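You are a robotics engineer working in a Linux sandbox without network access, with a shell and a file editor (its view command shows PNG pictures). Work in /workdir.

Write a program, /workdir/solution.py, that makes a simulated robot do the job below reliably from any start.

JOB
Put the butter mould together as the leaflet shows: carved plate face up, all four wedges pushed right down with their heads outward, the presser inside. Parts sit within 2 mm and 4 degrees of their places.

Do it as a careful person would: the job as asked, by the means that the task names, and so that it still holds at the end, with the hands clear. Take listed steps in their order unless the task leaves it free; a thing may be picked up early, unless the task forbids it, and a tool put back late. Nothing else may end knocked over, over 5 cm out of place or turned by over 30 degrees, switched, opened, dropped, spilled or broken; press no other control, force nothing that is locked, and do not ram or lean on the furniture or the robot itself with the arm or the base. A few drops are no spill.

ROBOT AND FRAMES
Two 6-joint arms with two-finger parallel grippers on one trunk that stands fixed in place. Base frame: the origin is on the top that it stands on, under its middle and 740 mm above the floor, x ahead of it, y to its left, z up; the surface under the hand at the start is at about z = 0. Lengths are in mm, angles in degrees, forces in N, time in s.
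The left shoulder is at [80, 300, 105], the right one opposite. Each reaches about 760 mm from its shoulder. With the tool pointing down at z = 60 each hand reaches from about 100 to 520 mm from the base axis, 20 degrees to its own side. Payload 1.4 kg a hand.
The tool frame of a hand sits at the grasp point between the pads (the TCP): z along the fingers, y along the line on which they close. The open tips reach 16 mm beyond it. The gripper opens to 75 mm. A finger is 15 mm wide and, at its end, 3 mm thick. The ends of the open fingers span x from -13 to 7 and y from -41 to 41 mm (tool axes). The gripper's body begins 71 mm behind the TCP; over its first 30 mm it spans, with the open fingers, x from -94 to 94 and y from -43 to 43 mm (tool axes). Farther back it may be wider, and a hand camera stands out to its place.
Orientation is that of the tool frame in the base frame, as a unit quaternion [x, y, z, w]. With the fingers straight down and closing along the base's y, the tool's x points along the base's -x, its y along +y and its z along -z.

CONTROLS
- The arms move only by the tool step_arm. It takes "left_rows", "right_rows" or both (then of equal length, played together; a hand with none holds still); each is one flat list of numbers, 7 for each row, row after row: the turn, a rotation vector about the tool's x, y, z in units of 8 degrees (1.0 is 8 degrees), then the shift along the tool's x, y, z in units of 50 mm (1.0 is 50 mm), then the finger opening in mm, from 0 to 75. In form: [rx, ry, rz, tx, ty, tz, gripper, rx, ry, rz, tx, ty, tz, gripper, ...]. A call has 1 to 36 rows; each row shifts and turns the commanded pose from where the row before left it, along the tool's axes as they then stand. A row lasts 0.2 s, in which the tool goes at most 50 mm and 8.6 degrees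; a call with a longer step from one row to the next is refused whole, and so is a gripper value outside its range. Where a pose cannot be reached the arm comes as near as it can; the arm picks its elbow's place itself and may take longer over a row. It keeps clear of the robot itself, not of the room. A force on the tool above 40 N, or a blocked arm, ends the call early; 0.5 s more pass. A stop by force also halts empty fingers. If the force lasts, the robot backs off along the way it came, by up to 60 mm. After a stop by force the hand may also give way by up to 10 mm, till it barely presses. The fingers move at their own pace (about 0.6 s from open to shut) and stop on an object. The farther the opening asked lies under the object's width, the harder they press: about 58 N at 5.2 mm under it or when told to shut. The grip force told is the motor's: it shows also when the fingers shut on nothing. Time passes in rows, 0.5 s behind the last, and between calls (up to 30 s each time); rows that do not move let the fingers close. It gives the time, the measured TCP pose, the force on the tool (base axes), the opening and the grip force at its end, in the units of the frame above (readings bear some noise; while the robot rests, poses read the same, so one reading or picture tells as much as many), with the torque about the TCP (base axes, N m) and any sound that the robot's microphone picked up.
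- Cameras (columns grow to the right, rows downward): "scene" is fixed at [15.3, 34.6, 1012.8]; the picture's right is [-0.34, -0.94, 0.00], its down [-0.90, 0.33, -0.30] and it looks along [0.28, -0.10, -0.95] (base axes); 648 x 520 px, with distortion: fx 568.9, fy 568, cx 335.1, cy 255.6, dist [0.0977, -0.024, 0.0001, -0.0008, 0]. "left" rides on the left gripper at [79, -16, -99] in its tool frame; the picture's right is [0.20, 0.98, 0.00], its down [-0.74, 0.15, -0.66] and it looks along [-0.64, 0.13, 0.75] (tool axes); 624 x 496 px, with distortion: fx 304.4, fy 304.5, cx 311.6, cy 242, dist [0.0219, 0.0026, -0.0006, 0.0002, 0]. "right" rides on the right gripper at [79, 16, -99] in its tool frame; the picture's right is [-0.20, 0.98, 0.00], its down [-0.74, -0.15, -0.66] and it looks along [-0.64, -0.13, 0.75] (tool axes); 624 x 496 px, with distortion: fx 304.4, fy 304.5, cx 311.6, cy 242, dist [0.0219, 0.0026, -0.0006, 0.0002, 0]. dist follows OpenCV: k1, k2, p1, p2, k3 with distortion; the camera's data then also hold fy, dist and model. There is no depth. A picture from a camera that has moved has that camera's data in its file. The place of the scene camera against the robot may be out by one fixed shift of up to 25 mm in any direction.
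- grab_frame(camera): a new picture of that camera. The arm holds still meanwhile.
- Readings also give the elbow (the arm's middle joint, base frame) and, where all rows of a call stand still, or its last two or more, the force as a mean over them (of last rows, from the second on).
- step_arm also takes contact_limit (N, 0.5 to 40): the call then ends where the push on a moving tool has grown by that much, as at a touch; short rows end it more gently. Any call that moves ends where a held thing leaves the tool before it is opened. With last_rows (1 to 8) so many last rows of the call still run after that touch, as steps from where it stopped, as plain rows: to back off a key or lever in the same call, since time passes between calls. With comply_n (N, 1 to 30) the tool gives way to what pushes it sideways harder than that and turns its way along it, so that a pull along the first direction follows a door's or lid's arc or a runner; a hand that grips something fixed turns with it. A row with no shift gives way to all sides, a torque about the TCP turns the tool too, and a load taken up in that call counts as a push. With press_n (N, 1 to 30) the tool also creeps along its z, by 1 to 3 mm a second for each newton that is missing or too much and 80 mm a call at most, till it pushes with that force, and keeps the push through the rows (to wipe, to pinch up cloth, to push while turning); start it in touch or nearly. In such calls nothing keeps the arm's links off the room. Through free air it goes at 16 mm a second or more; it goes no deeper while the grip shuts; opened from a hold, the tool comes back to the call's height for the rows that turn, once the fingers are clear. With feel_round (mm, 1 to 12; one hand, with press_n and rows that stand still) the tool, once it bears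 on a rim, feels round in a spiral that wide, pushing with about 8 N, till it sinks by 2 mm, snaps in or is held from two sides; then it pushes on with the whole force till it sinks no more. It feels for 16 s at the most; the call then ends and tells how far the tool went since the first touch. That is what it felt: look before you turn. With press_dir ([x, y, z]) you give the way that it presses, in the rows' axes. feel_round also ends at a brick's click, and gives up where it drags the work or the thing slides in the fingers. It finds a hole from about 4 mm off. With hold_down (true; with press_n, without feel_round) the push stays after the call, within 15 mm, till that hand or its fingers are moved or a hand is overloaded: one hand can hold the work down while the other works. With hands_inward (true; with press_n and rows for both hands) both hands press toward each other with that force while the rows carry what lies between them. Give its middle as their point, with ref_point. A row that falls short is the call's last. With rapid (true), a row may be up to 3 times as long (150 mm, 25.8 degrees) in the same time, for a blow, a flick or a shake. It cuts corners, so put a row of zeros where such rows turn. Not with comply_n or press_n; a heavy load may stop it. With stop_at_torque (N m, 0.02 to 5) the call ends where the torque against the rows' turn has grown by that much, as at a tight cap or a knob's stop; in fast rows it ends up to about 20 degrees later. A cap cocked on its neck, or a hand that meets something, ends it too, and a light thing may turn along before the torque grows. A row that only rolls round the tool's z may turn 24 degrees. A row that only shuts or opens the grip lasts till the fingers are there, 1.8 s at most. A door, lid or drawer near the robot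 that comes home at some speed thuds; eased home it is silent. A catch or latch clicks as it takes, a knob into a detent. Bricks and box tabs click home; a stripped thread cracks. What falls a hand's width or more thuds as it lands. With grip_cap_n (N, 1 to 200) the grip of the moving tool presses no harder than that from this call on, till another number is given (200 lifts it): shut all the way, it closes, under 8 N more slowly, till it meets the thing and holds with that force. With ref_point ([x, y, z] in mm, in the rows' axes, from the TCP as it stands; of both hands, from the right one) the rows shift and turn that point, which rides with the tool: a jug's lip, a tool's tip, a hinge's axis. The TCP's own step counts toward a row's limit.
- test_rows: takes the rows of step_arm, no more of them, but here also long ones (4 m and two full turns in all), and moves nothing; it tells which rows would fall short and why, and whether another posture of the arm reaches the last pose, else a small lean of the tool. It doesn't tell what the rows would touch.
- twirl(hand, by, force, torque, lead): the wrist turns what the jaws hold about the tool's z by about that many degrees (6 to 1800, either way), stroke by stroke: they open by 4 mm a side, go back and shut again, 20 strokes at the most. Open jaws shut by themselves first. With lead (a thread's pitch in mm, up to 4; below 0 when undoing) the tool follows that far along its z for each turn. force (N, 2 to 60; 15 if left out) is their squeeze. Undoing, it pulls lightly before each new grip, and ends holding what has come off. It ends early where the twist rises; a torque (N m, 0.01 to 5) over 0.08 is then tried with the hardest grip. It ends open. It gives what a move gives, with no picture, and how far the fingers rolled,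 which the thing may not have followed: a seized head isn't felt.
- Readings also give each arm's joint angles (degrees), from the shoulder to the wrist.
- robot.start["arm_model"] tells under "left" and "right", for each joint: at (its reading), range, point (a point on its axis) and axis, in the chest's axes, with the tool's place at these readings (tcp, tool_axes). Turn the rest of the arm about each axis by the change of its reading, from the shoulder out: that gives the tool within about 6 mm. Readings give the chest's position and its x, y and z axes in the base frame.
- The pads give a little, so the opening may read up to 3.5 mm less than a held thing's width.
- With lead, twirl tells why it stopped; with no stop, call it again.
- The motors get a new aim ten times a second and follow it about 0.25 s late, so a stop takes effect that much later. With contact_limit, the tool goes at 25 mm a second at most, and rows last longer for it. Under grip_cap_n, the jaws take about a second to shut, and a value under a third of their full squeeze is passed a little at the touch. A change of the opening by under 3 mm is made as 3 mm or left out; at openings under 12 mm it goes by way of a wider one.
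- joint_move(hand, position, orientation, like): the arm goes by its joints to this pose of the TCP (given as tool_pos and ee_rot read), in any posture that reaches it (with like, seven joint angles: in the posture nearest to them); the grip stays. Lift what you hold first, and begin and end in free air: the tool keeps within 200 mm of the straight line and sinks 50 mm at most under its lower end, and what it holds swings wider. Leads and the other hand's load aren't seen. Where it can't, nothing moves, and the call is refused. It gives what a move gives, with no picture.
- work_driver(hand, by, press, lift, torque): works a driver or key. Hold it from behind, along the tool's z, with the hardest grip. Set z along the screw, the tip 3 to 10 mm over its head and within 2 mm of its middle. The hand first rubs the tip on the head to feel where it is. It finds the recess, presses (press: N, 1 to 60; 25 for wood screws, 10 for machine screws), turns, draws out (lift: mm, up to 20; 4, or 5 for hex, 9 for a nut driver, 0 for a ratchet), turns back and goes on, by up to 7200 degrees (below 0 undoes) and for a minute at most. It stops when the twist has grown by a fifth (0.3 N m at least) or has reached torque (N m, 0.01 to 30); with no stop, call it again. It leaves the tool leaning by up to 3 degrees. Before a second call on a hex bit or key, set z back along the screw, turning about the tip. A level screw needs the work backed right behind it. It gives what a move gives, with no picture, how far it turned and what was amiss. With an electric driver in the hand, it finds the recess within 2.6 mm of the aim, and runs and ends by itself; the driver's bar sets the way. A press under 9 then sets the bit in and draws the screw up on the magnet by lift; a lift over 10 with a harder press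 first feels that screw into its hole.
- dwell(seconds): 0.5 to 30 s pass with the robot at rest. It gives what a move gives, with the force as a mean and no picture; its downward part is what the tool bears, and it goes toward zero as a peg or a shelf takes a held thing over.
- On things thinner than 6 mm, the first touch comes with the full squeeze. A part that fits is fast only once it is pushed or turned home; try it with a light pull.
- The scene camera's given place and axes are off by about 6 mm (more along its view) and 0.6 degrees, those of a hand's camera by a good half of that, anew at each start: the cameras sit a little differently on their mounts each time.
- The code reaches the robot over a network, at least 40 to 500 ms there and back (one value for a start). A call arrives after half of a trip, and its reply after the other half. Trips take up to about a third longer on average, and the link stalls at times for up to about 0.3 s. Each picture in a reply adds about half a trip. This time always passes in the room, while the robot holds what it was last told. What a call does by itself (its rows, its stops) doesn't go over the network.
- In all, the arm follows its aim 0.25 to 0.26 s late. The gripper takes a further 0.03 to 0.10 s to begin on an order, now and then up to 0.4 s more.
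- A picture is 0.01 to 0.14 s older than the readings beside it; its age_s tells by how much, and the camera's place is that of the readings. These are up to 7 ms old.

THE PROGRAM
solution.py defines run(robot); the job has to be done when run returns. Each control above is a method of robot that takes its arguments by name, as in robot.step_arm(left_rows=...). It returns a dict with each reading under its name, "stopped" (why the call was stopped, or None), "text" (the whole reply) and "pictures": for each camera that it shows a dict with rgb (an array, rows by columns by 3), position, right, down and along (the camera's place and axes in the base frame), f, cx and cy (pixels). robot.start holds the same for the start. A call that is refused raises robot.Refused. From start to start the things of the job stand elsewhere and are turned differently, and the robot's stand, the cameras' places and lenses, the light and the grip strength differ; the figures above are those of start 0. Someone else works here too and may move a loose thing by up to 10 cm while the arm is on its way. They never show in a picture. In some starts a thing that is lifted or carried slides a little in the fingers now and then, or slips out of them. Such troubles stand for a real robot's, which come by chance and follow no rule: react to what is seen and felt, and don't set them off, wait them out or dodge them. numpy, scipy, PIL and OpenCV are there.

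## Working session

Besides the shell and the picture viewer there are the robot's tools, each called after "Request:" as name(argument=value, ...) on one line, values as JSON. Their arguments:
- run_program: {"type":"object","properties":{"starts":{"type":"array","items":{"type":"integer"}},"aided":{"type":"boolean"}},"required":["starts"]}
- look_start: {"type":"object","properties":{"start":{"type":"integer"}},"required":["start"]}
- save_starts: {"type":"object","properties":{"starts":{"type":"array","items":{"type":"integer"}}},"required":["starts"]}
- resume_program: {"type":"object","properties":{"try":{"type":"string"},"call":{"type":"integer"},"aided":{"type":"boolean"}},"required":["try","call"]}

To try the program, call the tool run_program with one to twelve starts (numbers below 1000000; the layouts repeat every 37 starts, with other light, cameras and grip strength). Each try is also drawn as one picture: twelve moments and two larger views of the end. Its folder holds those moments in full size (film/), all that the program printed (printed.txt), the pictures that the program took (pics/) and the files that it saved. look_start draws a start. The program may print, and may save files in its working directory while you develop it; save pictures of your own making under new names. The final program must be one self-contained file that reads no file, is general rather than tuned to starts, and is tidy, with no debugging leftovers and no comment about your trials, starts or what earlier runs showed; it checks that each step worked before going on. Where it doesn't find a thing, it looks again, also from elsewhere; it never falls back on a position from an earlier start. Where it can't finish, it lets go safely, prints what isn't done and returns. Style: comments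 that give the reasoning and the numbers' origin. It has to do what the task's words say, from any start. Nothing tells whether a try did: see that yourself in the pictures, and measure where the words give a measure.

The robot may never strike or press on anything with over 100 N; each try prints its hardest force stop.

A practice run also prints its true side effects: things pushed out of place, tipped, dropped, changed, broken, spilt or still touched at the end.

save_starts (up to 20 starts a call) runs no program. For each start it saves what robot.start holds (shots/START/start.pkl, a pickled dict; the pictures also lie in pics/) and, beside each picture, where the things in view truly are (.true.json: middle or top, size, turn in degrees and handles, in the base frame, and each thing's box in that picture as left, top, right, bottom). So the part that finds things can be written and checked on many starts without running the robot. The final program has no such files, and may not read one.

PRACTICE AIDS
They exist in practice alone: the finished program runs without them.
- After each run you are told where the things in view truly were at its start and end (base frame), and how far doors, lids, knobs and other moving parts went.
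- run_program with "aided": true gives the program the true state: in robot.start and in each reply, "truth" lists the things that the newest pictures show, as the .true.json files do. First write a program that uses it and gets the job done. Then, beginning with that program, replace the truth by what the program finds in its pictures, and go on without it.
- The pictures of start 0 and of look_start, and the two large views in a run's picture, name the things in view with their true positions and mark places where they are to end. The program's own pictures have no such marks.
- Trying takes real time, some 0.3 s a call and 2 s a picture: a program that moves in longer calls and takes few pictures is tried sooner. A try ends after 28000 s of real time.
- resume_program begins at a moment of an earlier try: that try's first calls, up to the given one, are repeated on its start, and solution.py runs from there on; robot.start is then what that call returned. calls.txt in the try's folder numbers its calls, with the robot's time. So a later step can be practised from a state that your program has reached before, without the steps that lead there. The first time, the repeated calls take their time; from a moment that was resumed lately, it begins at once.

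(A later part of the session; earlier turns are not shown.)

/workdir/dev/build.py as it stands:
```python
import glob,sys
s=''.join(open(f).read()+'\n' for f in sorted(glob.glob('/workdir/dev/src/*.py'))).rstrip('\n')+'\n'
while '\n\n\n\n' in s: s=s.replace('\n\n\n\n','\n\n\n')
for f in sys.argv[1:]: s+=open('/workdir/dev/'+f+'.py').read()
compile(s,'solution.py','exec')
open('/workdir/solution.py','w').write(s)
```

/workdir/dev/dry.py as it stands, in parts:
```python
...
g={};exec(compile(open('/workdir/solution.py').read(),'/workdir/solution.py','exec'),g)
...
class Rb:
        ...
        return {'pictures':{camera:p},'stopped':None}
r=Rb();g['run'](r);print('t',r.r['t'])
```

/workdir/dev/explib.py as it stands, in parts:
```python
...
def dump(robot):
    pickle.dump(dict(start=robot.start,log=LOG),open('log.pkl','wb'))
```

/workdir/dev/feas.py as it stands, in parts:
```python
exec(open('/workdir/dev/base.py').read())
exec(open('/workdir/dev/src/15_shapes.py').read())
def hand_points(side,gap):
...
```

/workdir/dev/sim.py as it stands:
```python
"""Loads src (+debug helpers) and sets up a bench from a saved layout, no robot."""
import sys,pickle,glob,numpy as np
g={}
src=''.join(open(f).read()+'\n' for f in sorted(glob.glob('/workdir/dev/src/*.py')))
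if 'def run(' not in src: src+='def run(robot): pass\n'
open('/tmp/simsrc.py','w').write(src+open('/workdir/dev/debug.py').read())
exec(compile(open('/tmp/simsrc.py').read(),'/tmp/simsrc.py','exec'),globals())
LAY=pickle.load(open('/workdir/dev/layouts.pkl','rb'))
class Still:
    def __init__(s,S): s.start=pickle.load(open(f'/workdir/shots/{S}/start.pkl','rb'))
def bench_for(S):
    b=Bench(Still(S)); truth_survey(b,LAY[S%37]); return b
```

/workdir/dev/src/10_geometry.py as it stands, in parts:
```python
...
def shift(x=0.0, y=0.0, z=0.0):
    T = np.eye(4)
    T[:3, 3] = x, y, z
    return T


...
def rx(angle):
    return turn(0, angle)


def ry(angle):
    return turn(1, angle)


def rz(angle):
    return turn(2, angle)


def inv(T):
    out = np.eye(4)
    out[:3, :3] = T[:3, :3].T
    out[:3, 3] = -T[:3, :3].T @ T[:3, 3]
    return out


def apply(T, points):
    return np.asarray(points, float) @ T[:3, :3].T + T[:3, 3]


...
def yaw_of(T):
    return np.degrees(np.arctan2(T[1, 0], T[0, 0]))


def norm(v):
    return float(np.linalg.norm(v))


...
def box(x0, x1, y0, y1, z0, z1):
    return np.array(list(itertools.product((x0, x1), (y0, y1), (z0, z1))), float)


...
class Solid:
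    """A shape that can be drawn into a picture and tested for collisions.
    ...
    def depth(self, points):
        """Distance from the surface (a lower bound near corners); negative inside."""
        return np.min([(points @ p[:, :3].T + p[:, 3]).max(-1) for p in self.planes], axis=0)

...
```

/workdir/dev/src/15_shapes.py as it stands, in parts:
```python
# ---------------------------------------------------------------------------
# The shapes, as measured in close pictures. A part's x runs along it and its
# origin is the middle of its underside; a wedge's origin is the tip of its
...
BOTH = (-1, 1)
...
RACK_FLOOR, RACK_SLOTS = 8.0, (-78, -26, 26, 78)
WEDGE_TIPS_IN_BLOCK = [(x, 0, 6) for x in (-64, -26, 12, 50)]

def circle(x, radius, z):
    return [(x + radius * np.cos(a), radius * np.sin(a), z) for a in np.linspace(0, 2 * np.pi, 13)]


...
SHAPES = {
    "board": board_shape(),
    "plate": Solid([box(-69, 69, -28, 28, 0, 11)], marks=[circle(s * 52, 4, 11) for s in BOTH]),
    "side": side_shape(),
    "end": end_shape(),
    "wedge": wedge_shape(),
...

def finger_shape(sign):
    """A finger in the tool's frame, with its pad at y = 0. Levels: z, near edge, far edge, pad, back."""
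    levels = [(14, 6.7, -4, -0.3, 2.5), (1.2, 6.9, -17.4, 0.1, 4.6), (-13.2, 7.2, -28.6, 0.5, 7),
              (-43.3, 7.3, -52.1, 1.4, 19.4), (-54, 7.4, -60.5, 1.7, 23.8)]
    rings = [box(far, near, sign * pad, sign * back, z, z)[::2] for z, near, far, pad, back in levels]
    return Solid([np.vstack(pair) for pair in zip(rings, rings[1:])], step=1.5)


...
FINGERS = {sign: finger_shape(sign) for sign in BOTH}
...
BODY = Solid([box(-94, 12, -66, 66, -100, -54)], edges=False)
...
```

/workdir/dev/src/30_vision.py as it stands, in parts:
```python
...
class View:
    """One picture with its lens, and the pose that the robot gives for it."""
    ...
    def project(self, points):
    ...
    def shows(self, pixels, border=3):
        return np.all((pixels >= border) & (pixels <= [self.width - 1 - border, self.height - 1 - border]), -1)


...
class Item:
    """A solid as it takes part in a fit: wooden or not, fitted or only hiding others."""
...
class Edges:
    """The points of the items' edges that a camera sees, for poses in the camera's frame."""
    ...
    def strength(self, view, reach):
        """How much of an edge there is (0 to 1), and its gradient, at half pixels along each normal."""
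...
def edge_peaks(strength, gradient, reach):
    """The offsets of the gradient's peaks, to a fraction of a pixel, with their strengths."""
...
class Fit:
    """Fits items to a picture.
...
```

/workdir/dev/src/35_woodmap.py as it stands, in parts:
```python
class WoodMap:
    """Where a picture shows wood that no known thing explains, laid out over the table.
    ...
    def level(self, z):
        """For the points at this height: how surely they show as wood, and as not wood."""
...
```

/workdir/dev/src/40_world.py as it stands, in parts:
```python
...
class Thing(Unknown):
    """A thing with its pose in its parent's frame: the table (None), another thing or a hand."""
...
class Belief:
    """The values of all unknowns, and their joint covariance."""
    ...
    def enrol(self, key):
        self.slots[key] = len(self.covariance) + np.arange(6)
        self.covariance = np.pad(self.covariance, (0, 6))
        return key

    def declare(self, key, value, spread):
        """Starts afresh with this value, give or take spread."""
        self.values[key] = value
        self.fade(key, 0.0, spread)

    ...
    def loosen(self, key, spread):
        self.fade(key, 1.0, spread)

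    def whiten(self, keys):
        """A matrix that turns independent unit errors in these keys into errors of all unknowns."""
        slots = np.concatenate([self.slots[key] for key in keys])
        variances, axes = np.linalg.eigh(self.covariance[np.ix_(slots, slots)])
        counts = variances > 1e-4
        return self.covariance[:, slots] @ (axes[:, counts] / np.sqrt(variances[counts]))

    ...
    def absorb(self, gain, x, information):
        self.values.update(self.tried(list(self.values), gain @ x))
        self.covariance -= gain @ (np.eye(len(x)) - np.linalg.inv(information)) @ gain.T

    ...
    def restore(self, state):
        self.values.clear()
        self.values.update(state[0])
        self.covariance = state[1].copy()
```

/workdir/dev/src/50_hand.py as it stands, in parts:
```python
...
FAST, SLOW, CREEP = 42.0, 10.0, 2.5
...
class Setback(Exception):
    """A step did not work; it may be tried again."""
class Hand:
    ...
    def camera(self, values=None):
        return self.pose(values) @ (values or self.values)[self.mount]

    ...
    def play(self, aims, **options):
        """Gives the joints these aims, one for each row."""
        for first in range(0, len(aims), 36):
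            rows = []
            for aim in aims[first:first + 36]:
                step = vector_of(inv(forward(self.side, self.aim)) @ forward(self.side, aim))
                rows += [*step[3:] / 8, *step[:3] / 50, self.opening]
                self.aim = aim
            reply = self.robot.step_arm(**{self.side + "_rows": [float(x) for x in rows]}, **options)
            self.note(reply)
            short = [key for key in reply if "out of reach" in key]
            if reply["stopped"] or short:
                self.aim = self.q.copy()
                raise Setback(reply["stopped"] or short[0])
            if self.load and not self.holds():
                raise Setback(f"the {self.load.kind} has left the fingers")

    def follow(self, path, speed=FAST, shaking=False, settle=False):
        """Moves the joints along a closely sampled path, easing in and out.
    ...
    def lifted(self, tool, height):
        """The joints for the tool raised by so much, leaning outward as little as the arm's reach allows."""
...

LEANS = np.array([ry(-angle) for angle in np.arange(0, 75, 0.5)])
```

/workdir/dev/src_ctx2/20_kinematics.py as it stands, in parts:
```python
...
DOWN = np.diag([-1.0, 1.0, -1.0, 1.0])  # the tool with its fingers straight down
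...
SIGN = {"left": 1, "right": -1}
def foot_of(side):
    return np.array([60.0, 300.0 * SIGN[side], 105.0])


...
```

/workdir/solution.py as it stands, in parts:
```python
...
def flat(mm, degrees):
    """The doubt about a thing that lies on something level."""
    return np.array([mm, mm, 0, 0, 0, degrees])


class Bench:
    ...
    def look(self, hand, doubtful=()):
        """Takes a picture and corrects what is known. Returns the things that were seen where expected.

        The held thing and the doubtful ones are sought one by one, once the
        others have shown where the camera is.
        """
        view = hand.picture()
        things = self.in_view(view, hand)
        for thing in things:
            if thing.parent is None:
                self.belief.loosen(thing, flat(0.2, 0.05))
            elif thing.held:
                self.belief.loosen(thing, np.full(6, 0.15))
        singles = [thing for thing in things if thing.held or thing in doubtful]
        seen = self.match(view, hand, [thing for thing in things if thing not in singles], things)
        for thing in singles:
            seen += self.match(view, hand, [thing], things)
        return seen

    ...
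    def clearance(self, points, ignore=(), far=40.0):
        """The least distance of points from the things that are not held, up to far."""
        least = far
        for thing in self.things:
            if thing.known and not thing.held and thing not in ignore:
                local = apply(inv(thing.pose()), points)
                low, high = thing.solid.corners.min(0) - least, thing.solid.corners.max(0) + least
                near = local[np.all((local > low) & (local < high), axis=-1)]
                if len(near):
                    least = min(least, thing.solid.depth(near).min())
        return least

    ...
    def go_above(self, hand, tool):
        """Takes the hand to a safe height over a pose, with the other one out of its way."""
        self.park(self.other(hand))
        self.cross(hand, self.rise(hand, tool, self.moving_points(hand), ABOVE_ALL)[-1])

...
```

```bash
cd /workdir/dev/src; cat > 60_bench.py <<'E'

# ---------------------------------------------------------------------------
# The bench: two hands, the things, looking at them and getting past them
# ---------------------------------------------------------------------------

STOCK = {"board": 1, "plate": 1, "side": 2, "end": 2, "wedge": 4, "presser": 1, "block": 1, "rack": 1}
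PARKED = np.array([40.0, -30.0, 95.0, 85.0, 0.0, 0.0])  # folded over its foot and swung aside (left arm)
AHEAD = 490.0  # the leaflet stands beyond the work, so no hand swings about farther out than this
# Shares of a thing's edges that are found where they are expected. A right
# pose gives about 0.85, and a wrong one seldom more than 0.4.
SURE, GOOD, SEEN = 0.9, 0.72, 0.58
# More doubt to try where a thing may have been nudged, or have slid between the pads.
NUDGED = [np.array([8, 8, 0, 0, 0, 3])]
SLID = [np.array([3, 0.3, 3, 0.5, 4, 0.5]), np.array([10, 0.5, 10, 1, 15, 1])]
# The middle of the work space first, then all round it.
SURVEY = [(330, 300), (330, -300), (330, 0), (300, 560), (260, -520), (520, 150), (520, -150), (160, 0),
          (500, 450), (480, -450), (720, 0)]


def flat(mm, degrees):
    """The doubt about a thing that lies on something level."""
    return np.array([mm, mm, 0, 0, 0, degrees])


class ThingFit(Fit):
    """The fit of some things, or else of the fingers, to a picture of a hand's camera."""

    def __init__(self, view, hand, fitted=(), around=()):
        self.belief, self.things = hand.belief, [*fitted, *(thing for thing in around if thing not in fitted)]
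        keys = [hand.offsets, hand.slack, hand.mount, *fitted] if fitted else [hand.mount]
        keys += {thing.root: 0 for thing in fitted if thing.root not in keys}
        self.gain = self.belief.whiten(keys)
        items = [Item(thing.solid, thing in fitted) for thing in self.things]
        items += [Item(FINGERS[sign], not fitted, False, 1.2) for sign in BOTH] + [Item(BODY, False, False)]

        def poses_of(x):
            values = self.belief.tried(keys, self.gain @ x)
            eye, tool = inv(hand.camera(values)), inv(values[hand.mount])
            return ([eye @ thing.pose(values) for thing in self.things]
                    + [tool @ shift(y=sign * hand.gap / 2) for sign in BOTH] + [tool])

        super().__init__(view, items, poses_of, self.gain.shape[1])

    def tally(self, things=None):
        """How many edge points of these things, or of all, were found, and how many are in sight."""
        chosen = slice(None) if things is None else [self.things.index(thing) for thing in things]
        return self.found[chosen].sum(), self.count[chosen].sum()

    def share(self, things=None):
        found, count = self.tally(things)
        return found / max(count, 1)

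    def merit(self):
        found, count = self.tally()
        return found - (count - found)

    def accept(self):
        self.belief.absorb(self.gain, self.x, self.information)


class Bench:
    def __init__(self, robot):
        self.belief = Belief()
        self.values = self.belief.values
        self.hands = [Hand(robot, side, self.belief) for side in SIGN]
        self.things = [self.belief.enrol(Thing(kind, self.values)) for kind, n in STOCK.items() for _ in range(n)]
        self.board, self.block, self.rack = (self.all(kind)[0] for kind in ("board", "block", "rack"))
        for part, pose in zip(self.all("side") + self.all("end"), PLACES_IN_RACK):
            self.put(part, self.rack, pose, np.array([2, 0.7, 0.2, 1, 0.1, 0.5]))
        for part, pose in zip(self.all("wedge"), PLACES_IN_BLOCK):
            self.put(part, self.block, pose, np.array([1, 0.5, 0.5, 1, 1.5, 1.5]))
        for hand in self.hands:
            # The open fingers' outlines show how the camera sits on the hand.
            fit = ThingFit(View(robot.start["pictures"][hand.side]), hand).search().polish()
            if fit.share() > SEEN:
                fit.accept()

    def all(self, kind):
        return [thing for thing in self.things if thing.kind == kind]

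    def group(self, root):
        """A thing with all that stands in or on it."""
        return [thing for thing in self.things if thing.root is root]

    def put(self, thing, parent, pose, spread):
        thing.parent = parent
        self.belief.declare(thing, pose, spread)

    def forget(self, thing):
        thing.last_place = thing.pose()[:2, 3]
        thing.parent = thing.seat = None
        del self.values[thing]

    # -- looking ------------------------------------------------------------

    def in_view(self, view, hand):
        eye = inv(hand.camera())
        found = []
        for thing in self.things:
            if thing.known:
                points = apply(eye @ thing.pose(), thing.solid.points[::5])
                if np.any((points[:, 2] > 30) & view.shows(view.project(points), -30)):
                    found.append(thing)
        return found

    def look(self, hand, doubtful=(), view=None):
        """Takes a picture and corrects what is known.

        Returns for each thing whether it is where it was expected, as far as the
        picture tells. A loose thing that plainly is not, is forgotten.
        """
        view = view or hand.picture()
        things, groups, verdicts = self.in_view(view, hand), {}, {}
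        for thing in things:
            groups.setdefault(thing if thing in doubtful else thing.root, []).append(thing)
        for head in groups:
            if head.root is head:
                self.belief.loosen(head, np.full(6, 0.15) if head.held else flat(0.2, 0.05))

        def note(fit, head):
            for thing in groups[head]:
                found, count = fit.tally([thing])
                if count >= 25 and not 0.3 < found / count < 0.5:
                    verdicts[thing] = found / count >= 0.5
            found, count = fit.tally(groups[head])
            verdicts.pop(head, None)
            if count >= (25 if fit.share(groups[head]) > SEEN else 50):
                verdicts[head] = fit.share(groups[head]) > SEEN

        # What stands where it was shows where the camera is; the rest is then sought one by one.
        steady = [head for head in groups if not head.held and head not in doubtful]
        while steady:
            fit = ThingFit(view, hand, [thing for head in steady for thing in groups[head]], things).search().polish()
            poor = [head for head in steady if fit.share(groups[head]) < GOOD and fit.tally(groups[head])[1] >= 10]
            if not poor:
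                if fit.tally()[0] >= 25:
                    fit.accept()
                    for head in steady:
                        note(fit, head)
                break
            steady = [head for head in steady if head not in poor]
        for head in sorted(groups, key=lambda thing: thing.root is not thing or thing.held):
            if head not in steady:
                note(self.follow_up(view, hand, head, groups[head], things), head)
        for head in groups:
            if head.parent is None and verdicts.get(head) is False:
                self.forget(head)
        return verdicts

    def follow_up(self, view, hand, head, group, things):
        """Fits a group where it is expected, then with more doubt; that must fit clearly better to count."""
        before, best = self.belief.state(), None
        for doubt in [np.zeros(6), *(SLID if head.held else NUDGED if head.parent is None else [])]:
            self.belief.restore(before)
            self.belief.loosen(head, doubt)
            fit = ThingFit(view, hand, group, things).search()
            fit = (fit.search(6) if doubt.any() else fit).polish()
            if best is None or fit.merit() > best.merit() + max(20, 0.15 * best.tally()[1]):
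                best, state = fit, self.belief.state()
            if best.share() > SURE or best.tally()[1] < 25:
                break
        self.belief.restore(before)
        if best.share() > SEEN and best.tally()[1] >= 25:
            self.belief.restore(state)
            best.accept()
        return best

    # -- searching ----------------------------------------------------------

    def missing(self):
        return [thing for thing in self.things if thing.root is thing and not thing.known]

    def view_point(self, point, distance, slant=0.0):
        """Brings the nearer hand's camera to look at a point, as steeply as it can. Returns that hand."""
        hand = self.hands[int(point[1] < 0)]
        if not hand.load:
            hand.opening = 0.0
        # The fingers fill the picture's lower half, so the point goes 15 degrees above its middle.
        sight = self.values[hand.mount] @ rx(15)
        ahead = np.subtract(point, foot_of(hand.side)[:2])
        about = shift(*point, 25) @ rz(np.degrees(np.arctan2(ahead[1], ahead[0]))) @ rx(slant)
        ways = list(itertools.product(range(0, 75, 5), range(0, 360, 15), (1.0, 1.2, 1.5, 2.0)))
        tools = np.array([about @ ry(-tilt) @ rz(spin) @ shift(z=distance * factor) @ DOWN @ inv(sight)
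                          for tilt, spin, factor in ways])
        joints, rooms = hand.joints(tools)
        costs = np.array(ways) @ [1, 0, 60] + np.abs(joints[:, 4:]).sum(1) / 15
        points, safe = self.moving_points(hand), self.safe_height()
        for k in sorted(np.flatnonzero(rooms > 4), key=lambda k: costs[k]):
            there = apply(tools[k], points)
            if there[:, 2].min() > safe and there[:, 0].max() < AHEAD and STAND.depth(there).min() > 20:
                self.park(self.other(hand))
                self.cross(hand, joints[k], settle=True)
                return hand
        raise Setback("no place to look from")

    def likely_places(self, hand):
        """Takes a picture; returns it and (score, thing, pose) for the missing things, the best first."""
        view = hand.picture()
        self.look(hand, view=view)
        known = ThingFit(view, hand, around=self.in_view(view, hand))
        wood = WoodMap(view, hand.camera(), known.items, known.poses_of(known.x))
        places = []
        for root in self.missing():
            group = self.group(root)
            for rest in RESTS[root.kind]:
                poses = [thing.pose({**self.values, root: rest}) for thing in group]
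                places += [(score, root, pose @ rest) for score, pose in wood.places([t.solid for t in group], poses)]
        # A thing in full view scores about 1.8.
        return view, sorted((place for place in places if place[0] > 1.35), key=lambda place: -place[0])

    def identify(self, point, distance, slant):
        """Looks closely at a point and takes the missing thing that fits best there, if any does."""
        hand = self.view_point(point, distance, slant)
        view, places = self.likely_places(hand)
        before, best, state = self.belief.state(), None, None
        for _, root, pose in places:
            if norm(pose[:2, 3] - point) < 80:
                # Till the arm's errors are known, the place may be some centimetres off.
                self.belief.declare(root, pose, flat(40, 8))
                things = self.in_view(view, hand)
                fit = ThingFit(view, hand, [thing for thing in things if thing.root is root], things)
                fit.search(7).search(3).polish()
                if fit.share() > SEEN and (best is None or fit.merit() > best.merit()):
                    best, state = fit, self.belief.state()
                self.belief.restore(before)
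        if best:
            self.belief.restore(state)
            best.accept()

    def search(self):
        """Finds the things whose places are not known: where they were last, then all over, then aslant."""
        points = [thing.last_place for thing in self.missing() if thing.last_place is not None] + SURVEY
        for slant, point in itertools.product((0, 25), points):
            if not self.missing():
                return
            tried = []
            for _, root, pose in self.likely_places(self.view_point(point, 430, slant))[1]:
                lead = apply(pose, root.solid.middle)[:2]
                if not root.known and all(norm(lead - other) > 60 for other in tried):
                    tried.append(lead)
                    self.identify(lead, 200 + 1.3 * root.solid.radius, slant)

    # -- keeping clear ------------------------------------------------------

    def other(self, hand):
        return self.hands[hand is self.hands[0]]

    def obstacles(self, ignore=()):
        return [thing for thing in self.things if thing.known and not thing.held and thing not in ignore]

    def clearance(self, points, ignore=(), far=40.0):
        """The least distance of points from the things that are not held, up to far."""
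        least = far
        for solid, pose in [(STAND, np.eye(4)), *((thing.solid, thing.pose()) for thing in self.obstacles(ignore))]:
            local = apply(inv(pose), points)
            near = local[np.all((local > solid.corners.min(0) - least) & (local < solid.corners.max(0) + least), -1)]
            if len(near):
                least = min(least, solid.depth(near).min())
        return least

    def safe_height(self):
        """20 mm over the tallest thing; a seated wedge, at 95 mm, is taller than any loose part."""
        return 20 + max([95, *(apply(thing.pose(), thing.solid.corners)[:, 2].max() for thing in self.obstacles())])

    def moving_points(self, hand):
        """Points on a hand and on what it carries, in the tool's frame."""
        carried = self.group(hand.load) if hand.load else []
        return np.vstack([hand.points(hand.gap if hand.load else max(hand.gap, hand.opening))]
                         + [apply(inv(hand.pose()) @ thing.pose(), thing.solid.points[::3]) for thing in carried])

    def way_up(self, hand, tool):
        """The joints' path straight up from a pose, till the hand and its load are over everything."""
        path, points, safe = [], self.moving_points(hand), self.safe_height()
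        for height in np.arange(0, 400, 8.0):
            q = hand.lifted(tool, height)
            if q is None:
                break
            path.append(q)
            if apply(hand.pose(q=q), points)[:, 2].min() > safe:
                break
        if not path:
            raise Setback("out of reach")
        return path

    def cross(self, hand, goal, settle=False):
        """Lifts the hand and takes it to these joint angles, folding the arm as far as a safe swing needs."""
        up, points, safe = self.way_up(hand, hand.pose()), self.moving_points(hand), self.safe_height()
        start = up[-1]
        short = np.abs(goal - start).max() < 12
        for fold in np.arange(0, 1.01, 0.1):
            a, b = (q + fold * (PARKED - q) * [0, 1, 1, 1, 0, 0] for q in (start, goal))
            swept = np.vstack([apply(hand.pose(q=q), points) for q in np.linspace(a, b, 12)])
            if short or (swept[:, 2].min() > safe - 5 and swept[:, 0].max() < AHEAD):
                break
        legs = [np.linspace(p, q, int(np.abs(q - p).max() / 3) + 2) for p, q in ((start, a), (a, b), (b, goal))]
        hand.follow(np.vstack([up, *legs]), settle=settle)

    def park(self, hand):
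        q = PARKED * [SIGN[hand.side], 1, 1, 1, 1, 1]
        if np.abs(hand.q - q).max() > 5:
            self.cross(hand, q)

    def go_above(self, hand, tool):
        """Takes the hand to a safe height over a pose, with the other one out of its way."""
        self.park(self.other(hand))
        self.cross(hand, self.way_up(hand, tool)[-1])
E
python3 - <<'E'
def sub(f,a,b,n=1):
    s=open(f).read(); assert a in s,(f,a); open(f,'w').write(s.replace(a,b,n))
sub('15_shapes.py','WEDGE_TIPS_IN_BLOCK = [(x, 0, 6) for x in (-64, -26, 12, 50)]','''PLACES_IN_RACK = [shift(x, 0, RACK_FLOOR) @ rz(90) for x in RACK_SLOTS]  # the sides, then the ends
PLACES_IN_BLOCK = [shift(x, 0, 6) @ ry(1) for x in (-64.5, -26.5, 11.5, 49.5)]''')
sub('15_shapes.py','''

def finger_shape''','''# The ways in which a thing may lie on the table.
RESTS = {kind: [np.eye(4)] for kind in SHAPES}
# The camera pole and the arms' feet.
STAND = Solid([box(-45, 45, -45, 45, 0, 1000)] + [box(-10, 130, s * 230, s * 370, 0, 150) for s in BOTH], edges=False)


def finger_shape''')
sub('50_hand.py','''

LEANS = np''','''
    def sink(self, tool, height, settle=False):
        """Comes down from above till the hand is that high over a pose."""
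        above = self.pose()[2, 3] - tool[2, 3]
        path = [self.lifted(tool, h) for h in np.linspace(above, height, int(abs(above - height) / 8) + 2)]
        if path[-1] is None:
            raise Setback("out of reach")
        self.follow([q for q in path if q is not None], 2 * SLOW, settle=settle)


LEANS = np''')
E
cd ..; cat > debug.py <<'E'

# ===== development only =====
import pickle, time, traceback
np.set_printoptions(suppress=True, precision=2, linewidth=170)
DBG = dict(n=0, fits=[], log=[], t0=time.time())
def overlay_all(view, fits, z=1.5, gamma=.75):
    im = (255*(np.clip(view.rgb[:,:,::-1],0,255)/255.)**gamma).astype(np.uint8)
    im = cv2.resize(im,None,fx=z,fy=z,interpolation=cv2.INTER_CUBIC)
    for fit in fits:
        e = Edges(view, fit.items, fit._poses, 3)
        if not len(e.pixels): continue
        o,w = edge_peaks(*e.strength(view,3),3); m = (w*np.exp(-.5*(o/.7)**2)).max(1)
        for (u,v),mm,b in zip((e.pixels+.5)*z-.5,m,e.bare):
            cv2.circle(im,(int(u*8),int(v*8)),5,((0,255,0) if b else (255,255,0)) if mm>.15 else (0,0,255),-1,cv2.LINE_AA,3)
    return np.ascontiguousarray(im[::-1,::-1])
_polish = Fit.polish
def polish(self,*a,**k):
    _polish(self,*a,**k); self._poses = self.poses_of(self.x); DBG['fits'].append(self); return self
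Fit.polish = polish
_accept = ThingFit.accept
def accept(self):
    self._ok = True; _accept(self)
ThingFit.accept = accept
_picture = Hand.picture
def picture(self):
    DBG['view'] = _picture(self); return DBG['view']
Hand.picture = picture
def describe(f): return ('' if hasattr(f,'_ok') else 'REJ ')+' '.join('%s %d/%.2f'%(t.kind[:3],c,s/c) for t,i,c,s in zip(f.things,f.items,f.count,f.found) if i.fitted and c)
def record(self, hand, tag, t0):
    n = DBG['n']; DBG['n'] += 1
    print('  %s %d %s call %d (%.1fs) %s'%(tag,n,hand.side[0],DBG.get('calls',0),time.process_time()-t0,' | '.join(describe(f) for f in DBG['fits'][-9:])))
    fits = [f for f in DBG['fits'] if hasattr(f,'_ok')]
    done = {t for f in fits for t,i in zip(f.things,f.items) if i.fitted}
    for f in DBG['fits'][::-1]:
        ts = {t for t,i in zip(f.things,f.items) if i.fitted}
        if not ts & done and (tag=='look' or not fits): fits.append(f); done |= ts
    cv2.imwrite('look%03d.jpg'%n, overlay_all(DBG['view'], fits), [1,80])
    V = self.belief.values
    DBG['log'].append(dict(n=n, side=hand.side, call=DBG.get('calls',0), pic=DBG.get('pic'), q=hand.q.copy(), gap=hand.gap, camera=hand.camera(), mount=V[hand.mount], offsets=V[hand.offsets],
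        things=[(t.kind, t.pose(), t.held) for t in self.things if t.known], truth=DBG.get('truth')))
    DBG['fits'] = []
_look = Bench.look
def look(self, hand, *a, **k):
    DBG['fits'] = []; t0 = time.process_time()
    seen = _look(self, hand, *a, **k); DBG['hand'] = hand
    record(self, hand, 'look', t0); return seen
Bench.look = look
_identify = Bench.identify
def identify(self, *a):
    t0 = time.process_time(); _identify(self, *a); record(self, DBG['hand'], 'IDENT', t0)
Bench.identify = identify
_likely = Bench.likely_places
def likely(self, hand):
    t0 = time.process_time(); v,p = _likely(self, hand)
    print('   places (%.1fs)'%(time.process_time()-t0), ' '.join('%s %.2f (%d,%d,%d)'%(t.kind[:3],s,*T[:2,3],yaw_of(T)) for s,t,T in p[:8])); return v,p
Bench.likely_places = likely
_forget = Bench.forget
def forget(self, thing): print('   FORGET', thing.kind); _forget(self, thing)
Bench.forget = forget
class Spy:
    def __init__(s, robot): s.r = robot; s.start = robot.start; s.Refused = robot.Refused
    def __getattr__(s, name):
        f = getattr(s.r, name)
        def call(**k):
            r = f(**k); DBG['calls'] = DBG.get('calls',0)+1
            if name == 'grab_frame': DBG['pic'] = {a:b for a,b in r['pictures'][k['camera']].items() if a!='rgb'}
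            else: DBG['reply'] = r
            if r.get('truth'): DBG['truth'] = r['truth']
            if r.get('stopped'): print('   STOPPED', DBG['calls'], r['stopped'])
            for key in r:
                if 'sound' in key or 'hear' in key: print('   SOUND', DBG['calls'], key, r[key])
            return r
        return call
def truth_pose(t):
    n=t['name'];c=t['centre'];T=shift(c[0],c[1],t['foot_top_z'][0])@rz(t['yaw'])
    k={'mould board':'board','carved plate':'plate','mould side':'side','arched mould end':'end','wedge':'wedge','butter presser':'presser','wedge block':'block','drying rack':'rack','butter mould leaflet':'leaflet'}[n]
    if k=='end': T=T@rz(90)
    if k=='wedge': T=T@shift(-10)
    return k,T
def force(hand): return np.array(DBG['reply'][hand.side+'_wrist_force'])
def truth_survey(bench, truth):
    P = dict(truth_pose(t) for t in truth)
    for k in ('board','plate','presser','block','rack'): bench.put(bench.all(k)[0], None, P[k], flat(2,1))
_run = run
_print = print
LINES = []
def print(*a): LINES.append(' '.join(str(x) for x in a))
def run(robot):
    try: _run(Spy(robot))
    except BaseException: print('CRASH', traceback.format_exc()); raise
    finally:
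        pickle.dump(DBG['log'], open('log.pkl','wb')); open('debug.txt','w').write('\n'.join(LINES)+'\n')
        _print(' / '.join(l.strip()[:70] for l in LINES if l[:1] != ' ' and not l.startswith('PLAN'))[-500:])
E
cat > x1.py <<'E'
def run(robot):
    bench=Bench(robot); bench.search()
    print('FOUND', ' '.join('%s (%.0f,%.0f,%.0f)'%(t.kind,*t.pose()[:2,3],yaw_of(t.pose())) for t in bench.things if t.root is t and t.known), 'missing', [t.kind for t in bench.missing()])
E
mkdir -p later; mv src/70_plan.py src/80_job.py later/; python3 build.py x1 debug; python3 - <<'E'
s=open('/workdir/dev/dry.py').read()
s=s.replace("r=Rb();g['run'](r);print('t',r.r['t'])","r=Rb();g['run'](r);print('t',r.r['t'])")
E
cd /workdir; time python3 dev/dry.py 0; tail -5 /tmp/dry/debug.txt
```

```text
CRASH Traceback (most recent call last):
  File "/workdir/solution.py"
                                            ~~~~~~~~~~~~~~~^^^^^^^^^^^^^^^^^^^
  File "/workdir/solution.py", line 1069, in view_point
    raise Setback("no place to look from")
Setback: no place to look from
Traceback (most recent call last):
  File "/workdir/dev/dry.py", line 26, in <module>
    r=Rb();g['run'](r);print('t',r.r['t'])
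           ~~~~~~~~^^^
  File "/workdir/solution.py", line 1273, in run
    try: _run(Spy(robot))
         ~~~~^^^^^^^^^^^^
  File "/workdir/solution.py", line 1183, in run
    bench=Bench(robot); bench.search()
                        ~~~~~~~~~~~~^^
  File "/workdir/solution.py", line 1112, in search
    for _, root, pose in self.likely_places(self.view_point(point, 430, slant))[1]:
                                            ~~~~~~~~~~~~~~~^^^^^^^^^^^^^^^^^^^
  File "/workdir/solution.py", line 1069, in view_point
    raise Setback("no place to look from")
Setback: no place to look from

real	0m1.197s
user	0m1.282s
sys	0m0.124s
```

```bash
cd /workdir; cat > /tmp/f.py <<'E'
import sys; sys.path.insert(0,'/workdir/dev')
from sim import *
from builtins import print
b=Bench(Still(0)); hand=b.hands[0]; hand.opening=hand.gap=0
pts=b.moving_points(hand)
for point in [(330,300),(330,0),(300,560),(520,150),(160,0),(720,0),(200,300)]:
  for distance in (430,300):
    sight = b.values[hand.mount] @ rx(15)
    ahead = np.subtract(point, foot_of(hand.side)[:2])
    about = shift(*point, 25) @ rz(np.degrees(np.arctan2(ahead[1], ahead[0])))
    ways = list(itertools.product(range(0, 75, 5), range(0, 360, 15), (.8,1.0, 1.2, 1.5, 2.0)))
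    tools = np.array([about @ ry(-tilt) @ rz(spin) @ shift(z=distance * factor) @ DOWN @ inv(sight) for tilt, spin, factor in ways])
    joints, rooms = hand.joints(tools)
    out=[]
    for k in np.flatnonzero(rooms>3):
        th=apply(tools[k],pts)
        if th[:,2].min()>115 and th[:,0].max()<490: out.append((ways[k],joints[k].round()))
    print(point,distance,(rooms>3).sum(),len(out),[next((o for o in out if o[0][2]==f),None) for f in (.8,1.0)])
E
python3 /tmp/f.py
```

```text
(330, 300) 430 27 18 [((0, 60, 0.8), array([ 27., -23., 105.,  83., -22., 114.])), None]
(330, 300) 300 506 191 [((0, 0, 0.8), array([ 27.,  12.,  97.,  83., -23.,  49.])), ((0, 30, 1.0), array([ 32.,  -6., 102.,  84., -26.,  77.]))]
(330, 0) 430 238 183 [((0, 45, 0.8), array([-29.,  11.,  75.,  82., -23., 107.])), ((15, 45, 1.0), array([-20., -10.,  85.,  82., -32.,  99.]))]
(330, 0) 300 597 300 [((0, 15, 0.8), array([-28.,  30.,  73.,  80., -26.,  72.])), ((0, 30, 1.0), array([-28.,  19.,  74.,  82., -26.,  89.]))]
(300, 560) 430 218 137 [((0, 45, 0.8), array([ 69.,   1.,  86.,  82., -24., 103.])), ((15, 60, 1.0), array([ 79., -27.,  98.,  81., -30., 113.]))]
(300, 560) 300 606 290 [((0, 15, 0.8), array([ 70.,  19.,  88.,  77., -26.,  69.])), ((0, 30, 1.0), array([ 71.,   9.,  87.,  81., -26.,  85.]))]
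(520, 150) 430 322 241 [((15, 45, 0.8), array([  1.,   4.,  93.,  56., -28., 108.])), ((15, 45, 1.0), array([  3.,   5.,  72.,  77., -29., 107.]))]
(520, 150) 300 636 274 [None, ((15, 45, 1.0), array([  1.,   6., 101.,  46., -28., 109.]))]
(160, 0) 430 147 117 [((0, 45, 0.8), array([-46.,  -6.,  92.,  84., -24., 100.])), None]
(160, 0) 300 519 232 [((0, 0, 0.8), array([-48.,  21.,  85.,  84., -24.,  52.])), ((0, 30, 1.0), array([-45.,   2.,  95.,  82., -26.,  82.]))]
(720, 0) 430 302 131 [None, ((60, 180, 1.0), array([-47.,  13., 110.,   6.,  44., -86.]))]
(720, 0) 300 330 89 [None, None]
(200, 300) 430 0 0 [None, None]
(200, 300) 300 58 13 [((25, 240, 0.8), array([-28., -22., 122.,  85.,  12., -10.])), None]
```

```bash
cd /workdir/dev/src; python3 - <<'E'
s=open('60_bench.py').read()
a=s.index('    def view_point('); b=s.index('    def likely_places(')
s=s[:a]+'''    def view_point(self, point, distance, slant=0):
        """Brings a camera to look at a point from about that far and that slant. Returns its hand."""
        ways = np.array(list(itertools.product(range(0, 360, 30), range(0, 65, 10), range(0, 360, 20),
                                               (0.85, 1.0, 1.3, 1.7))))
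        eyes = np.tile(np.eye(4), (len(ways), 1, 1))
        eyes[:, :3, :3] = Rotation.from_euler("ZYZ", ways[:, :3], degrees=True).as_matrix()
        eyes[:, :3, 3] = (*point, 25) + eyes[:, :3, 2] * distance * ways[:, 3:]
        options = []
        for hand in self.hands:
            # The fingers fill the picture's lower half, so the point goes 15 degrees above its middle.
            tools = eyes @ DOWN @ inv(self.values[hand.mount] @ rx(15))
            joints, rooms = hand.joints(tools)
            costs = (np.abs(ways[:, 1] - slant) + 60 * np.abs(ways[:, 3] - 1) + np.abs(joints[:, 4:]).sum(1) / 15
                     + norm(point - foot_of(hand.side)[:2]) / 15)
            options += [(costs[k], hand, tools[k], joints[k]) for k in np.flatnonzero(rooms > 4)]
        points, safe = {hand: self.moving_points(hand) for hand in self.hands}, self.safe_height()
        for _, hand, tool, q in sorted(options, key=lambda option: option[0]):
            there = apply(tool, points[hand])
            if there[:, 2].min() > safe and in_free_air(there):
                self.park(self.other(hand))
                hand.opening = 0.0
                self.cross(hand, q, settle=True)
                return hand
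        raise Setback("no place to look from")

'''+s[b:]
s=s.replace('''

class ThingFit(''','''

def in_free_air(points):
    return points[:, 0].max() < AHEAD and np.abs(points[:, 1]).max() < ASIDE and STAND.depth(points).min() > 15


class ThingFit(''',1)
s=s.replace("and swept[:, 0].max() < AHEAD):","and in_free_air(swept)):")
s=s.replace("AHEAD = 490.0  # the leaflet stands beyond the work, so no hand swings about farther out than this","# The leaflet and the walls stand beyond the work, so no hand swings about farther out than this.\nAHEAD, ASIDE = 490.0, 640.0")
s=s.replace("itertools.product((0, 25), points)","itertools.product((0, 40), points)")
open('60_bench.py','w').write(s)
E
cd /workdir; python3 dev/build.py x1 debug; time python3 dev/dry.py 0; tail -5 /tmp/dry/debug.txt
```

```text
FOUND  missing ['board', 'plate', 'presser', 'block', 'rack']
t 154.59999999999977
  look 20 r call 59 (0.0s) 
   places (2.8s) 
  look 21 r call 62 (0.0s) 
   places (2.8s) 
FOUND  missing ['board', 'plate', 'presser', 'block', 'rack']
real	1m11.077s
user	1m11.188s
sys	0m0.176s
```

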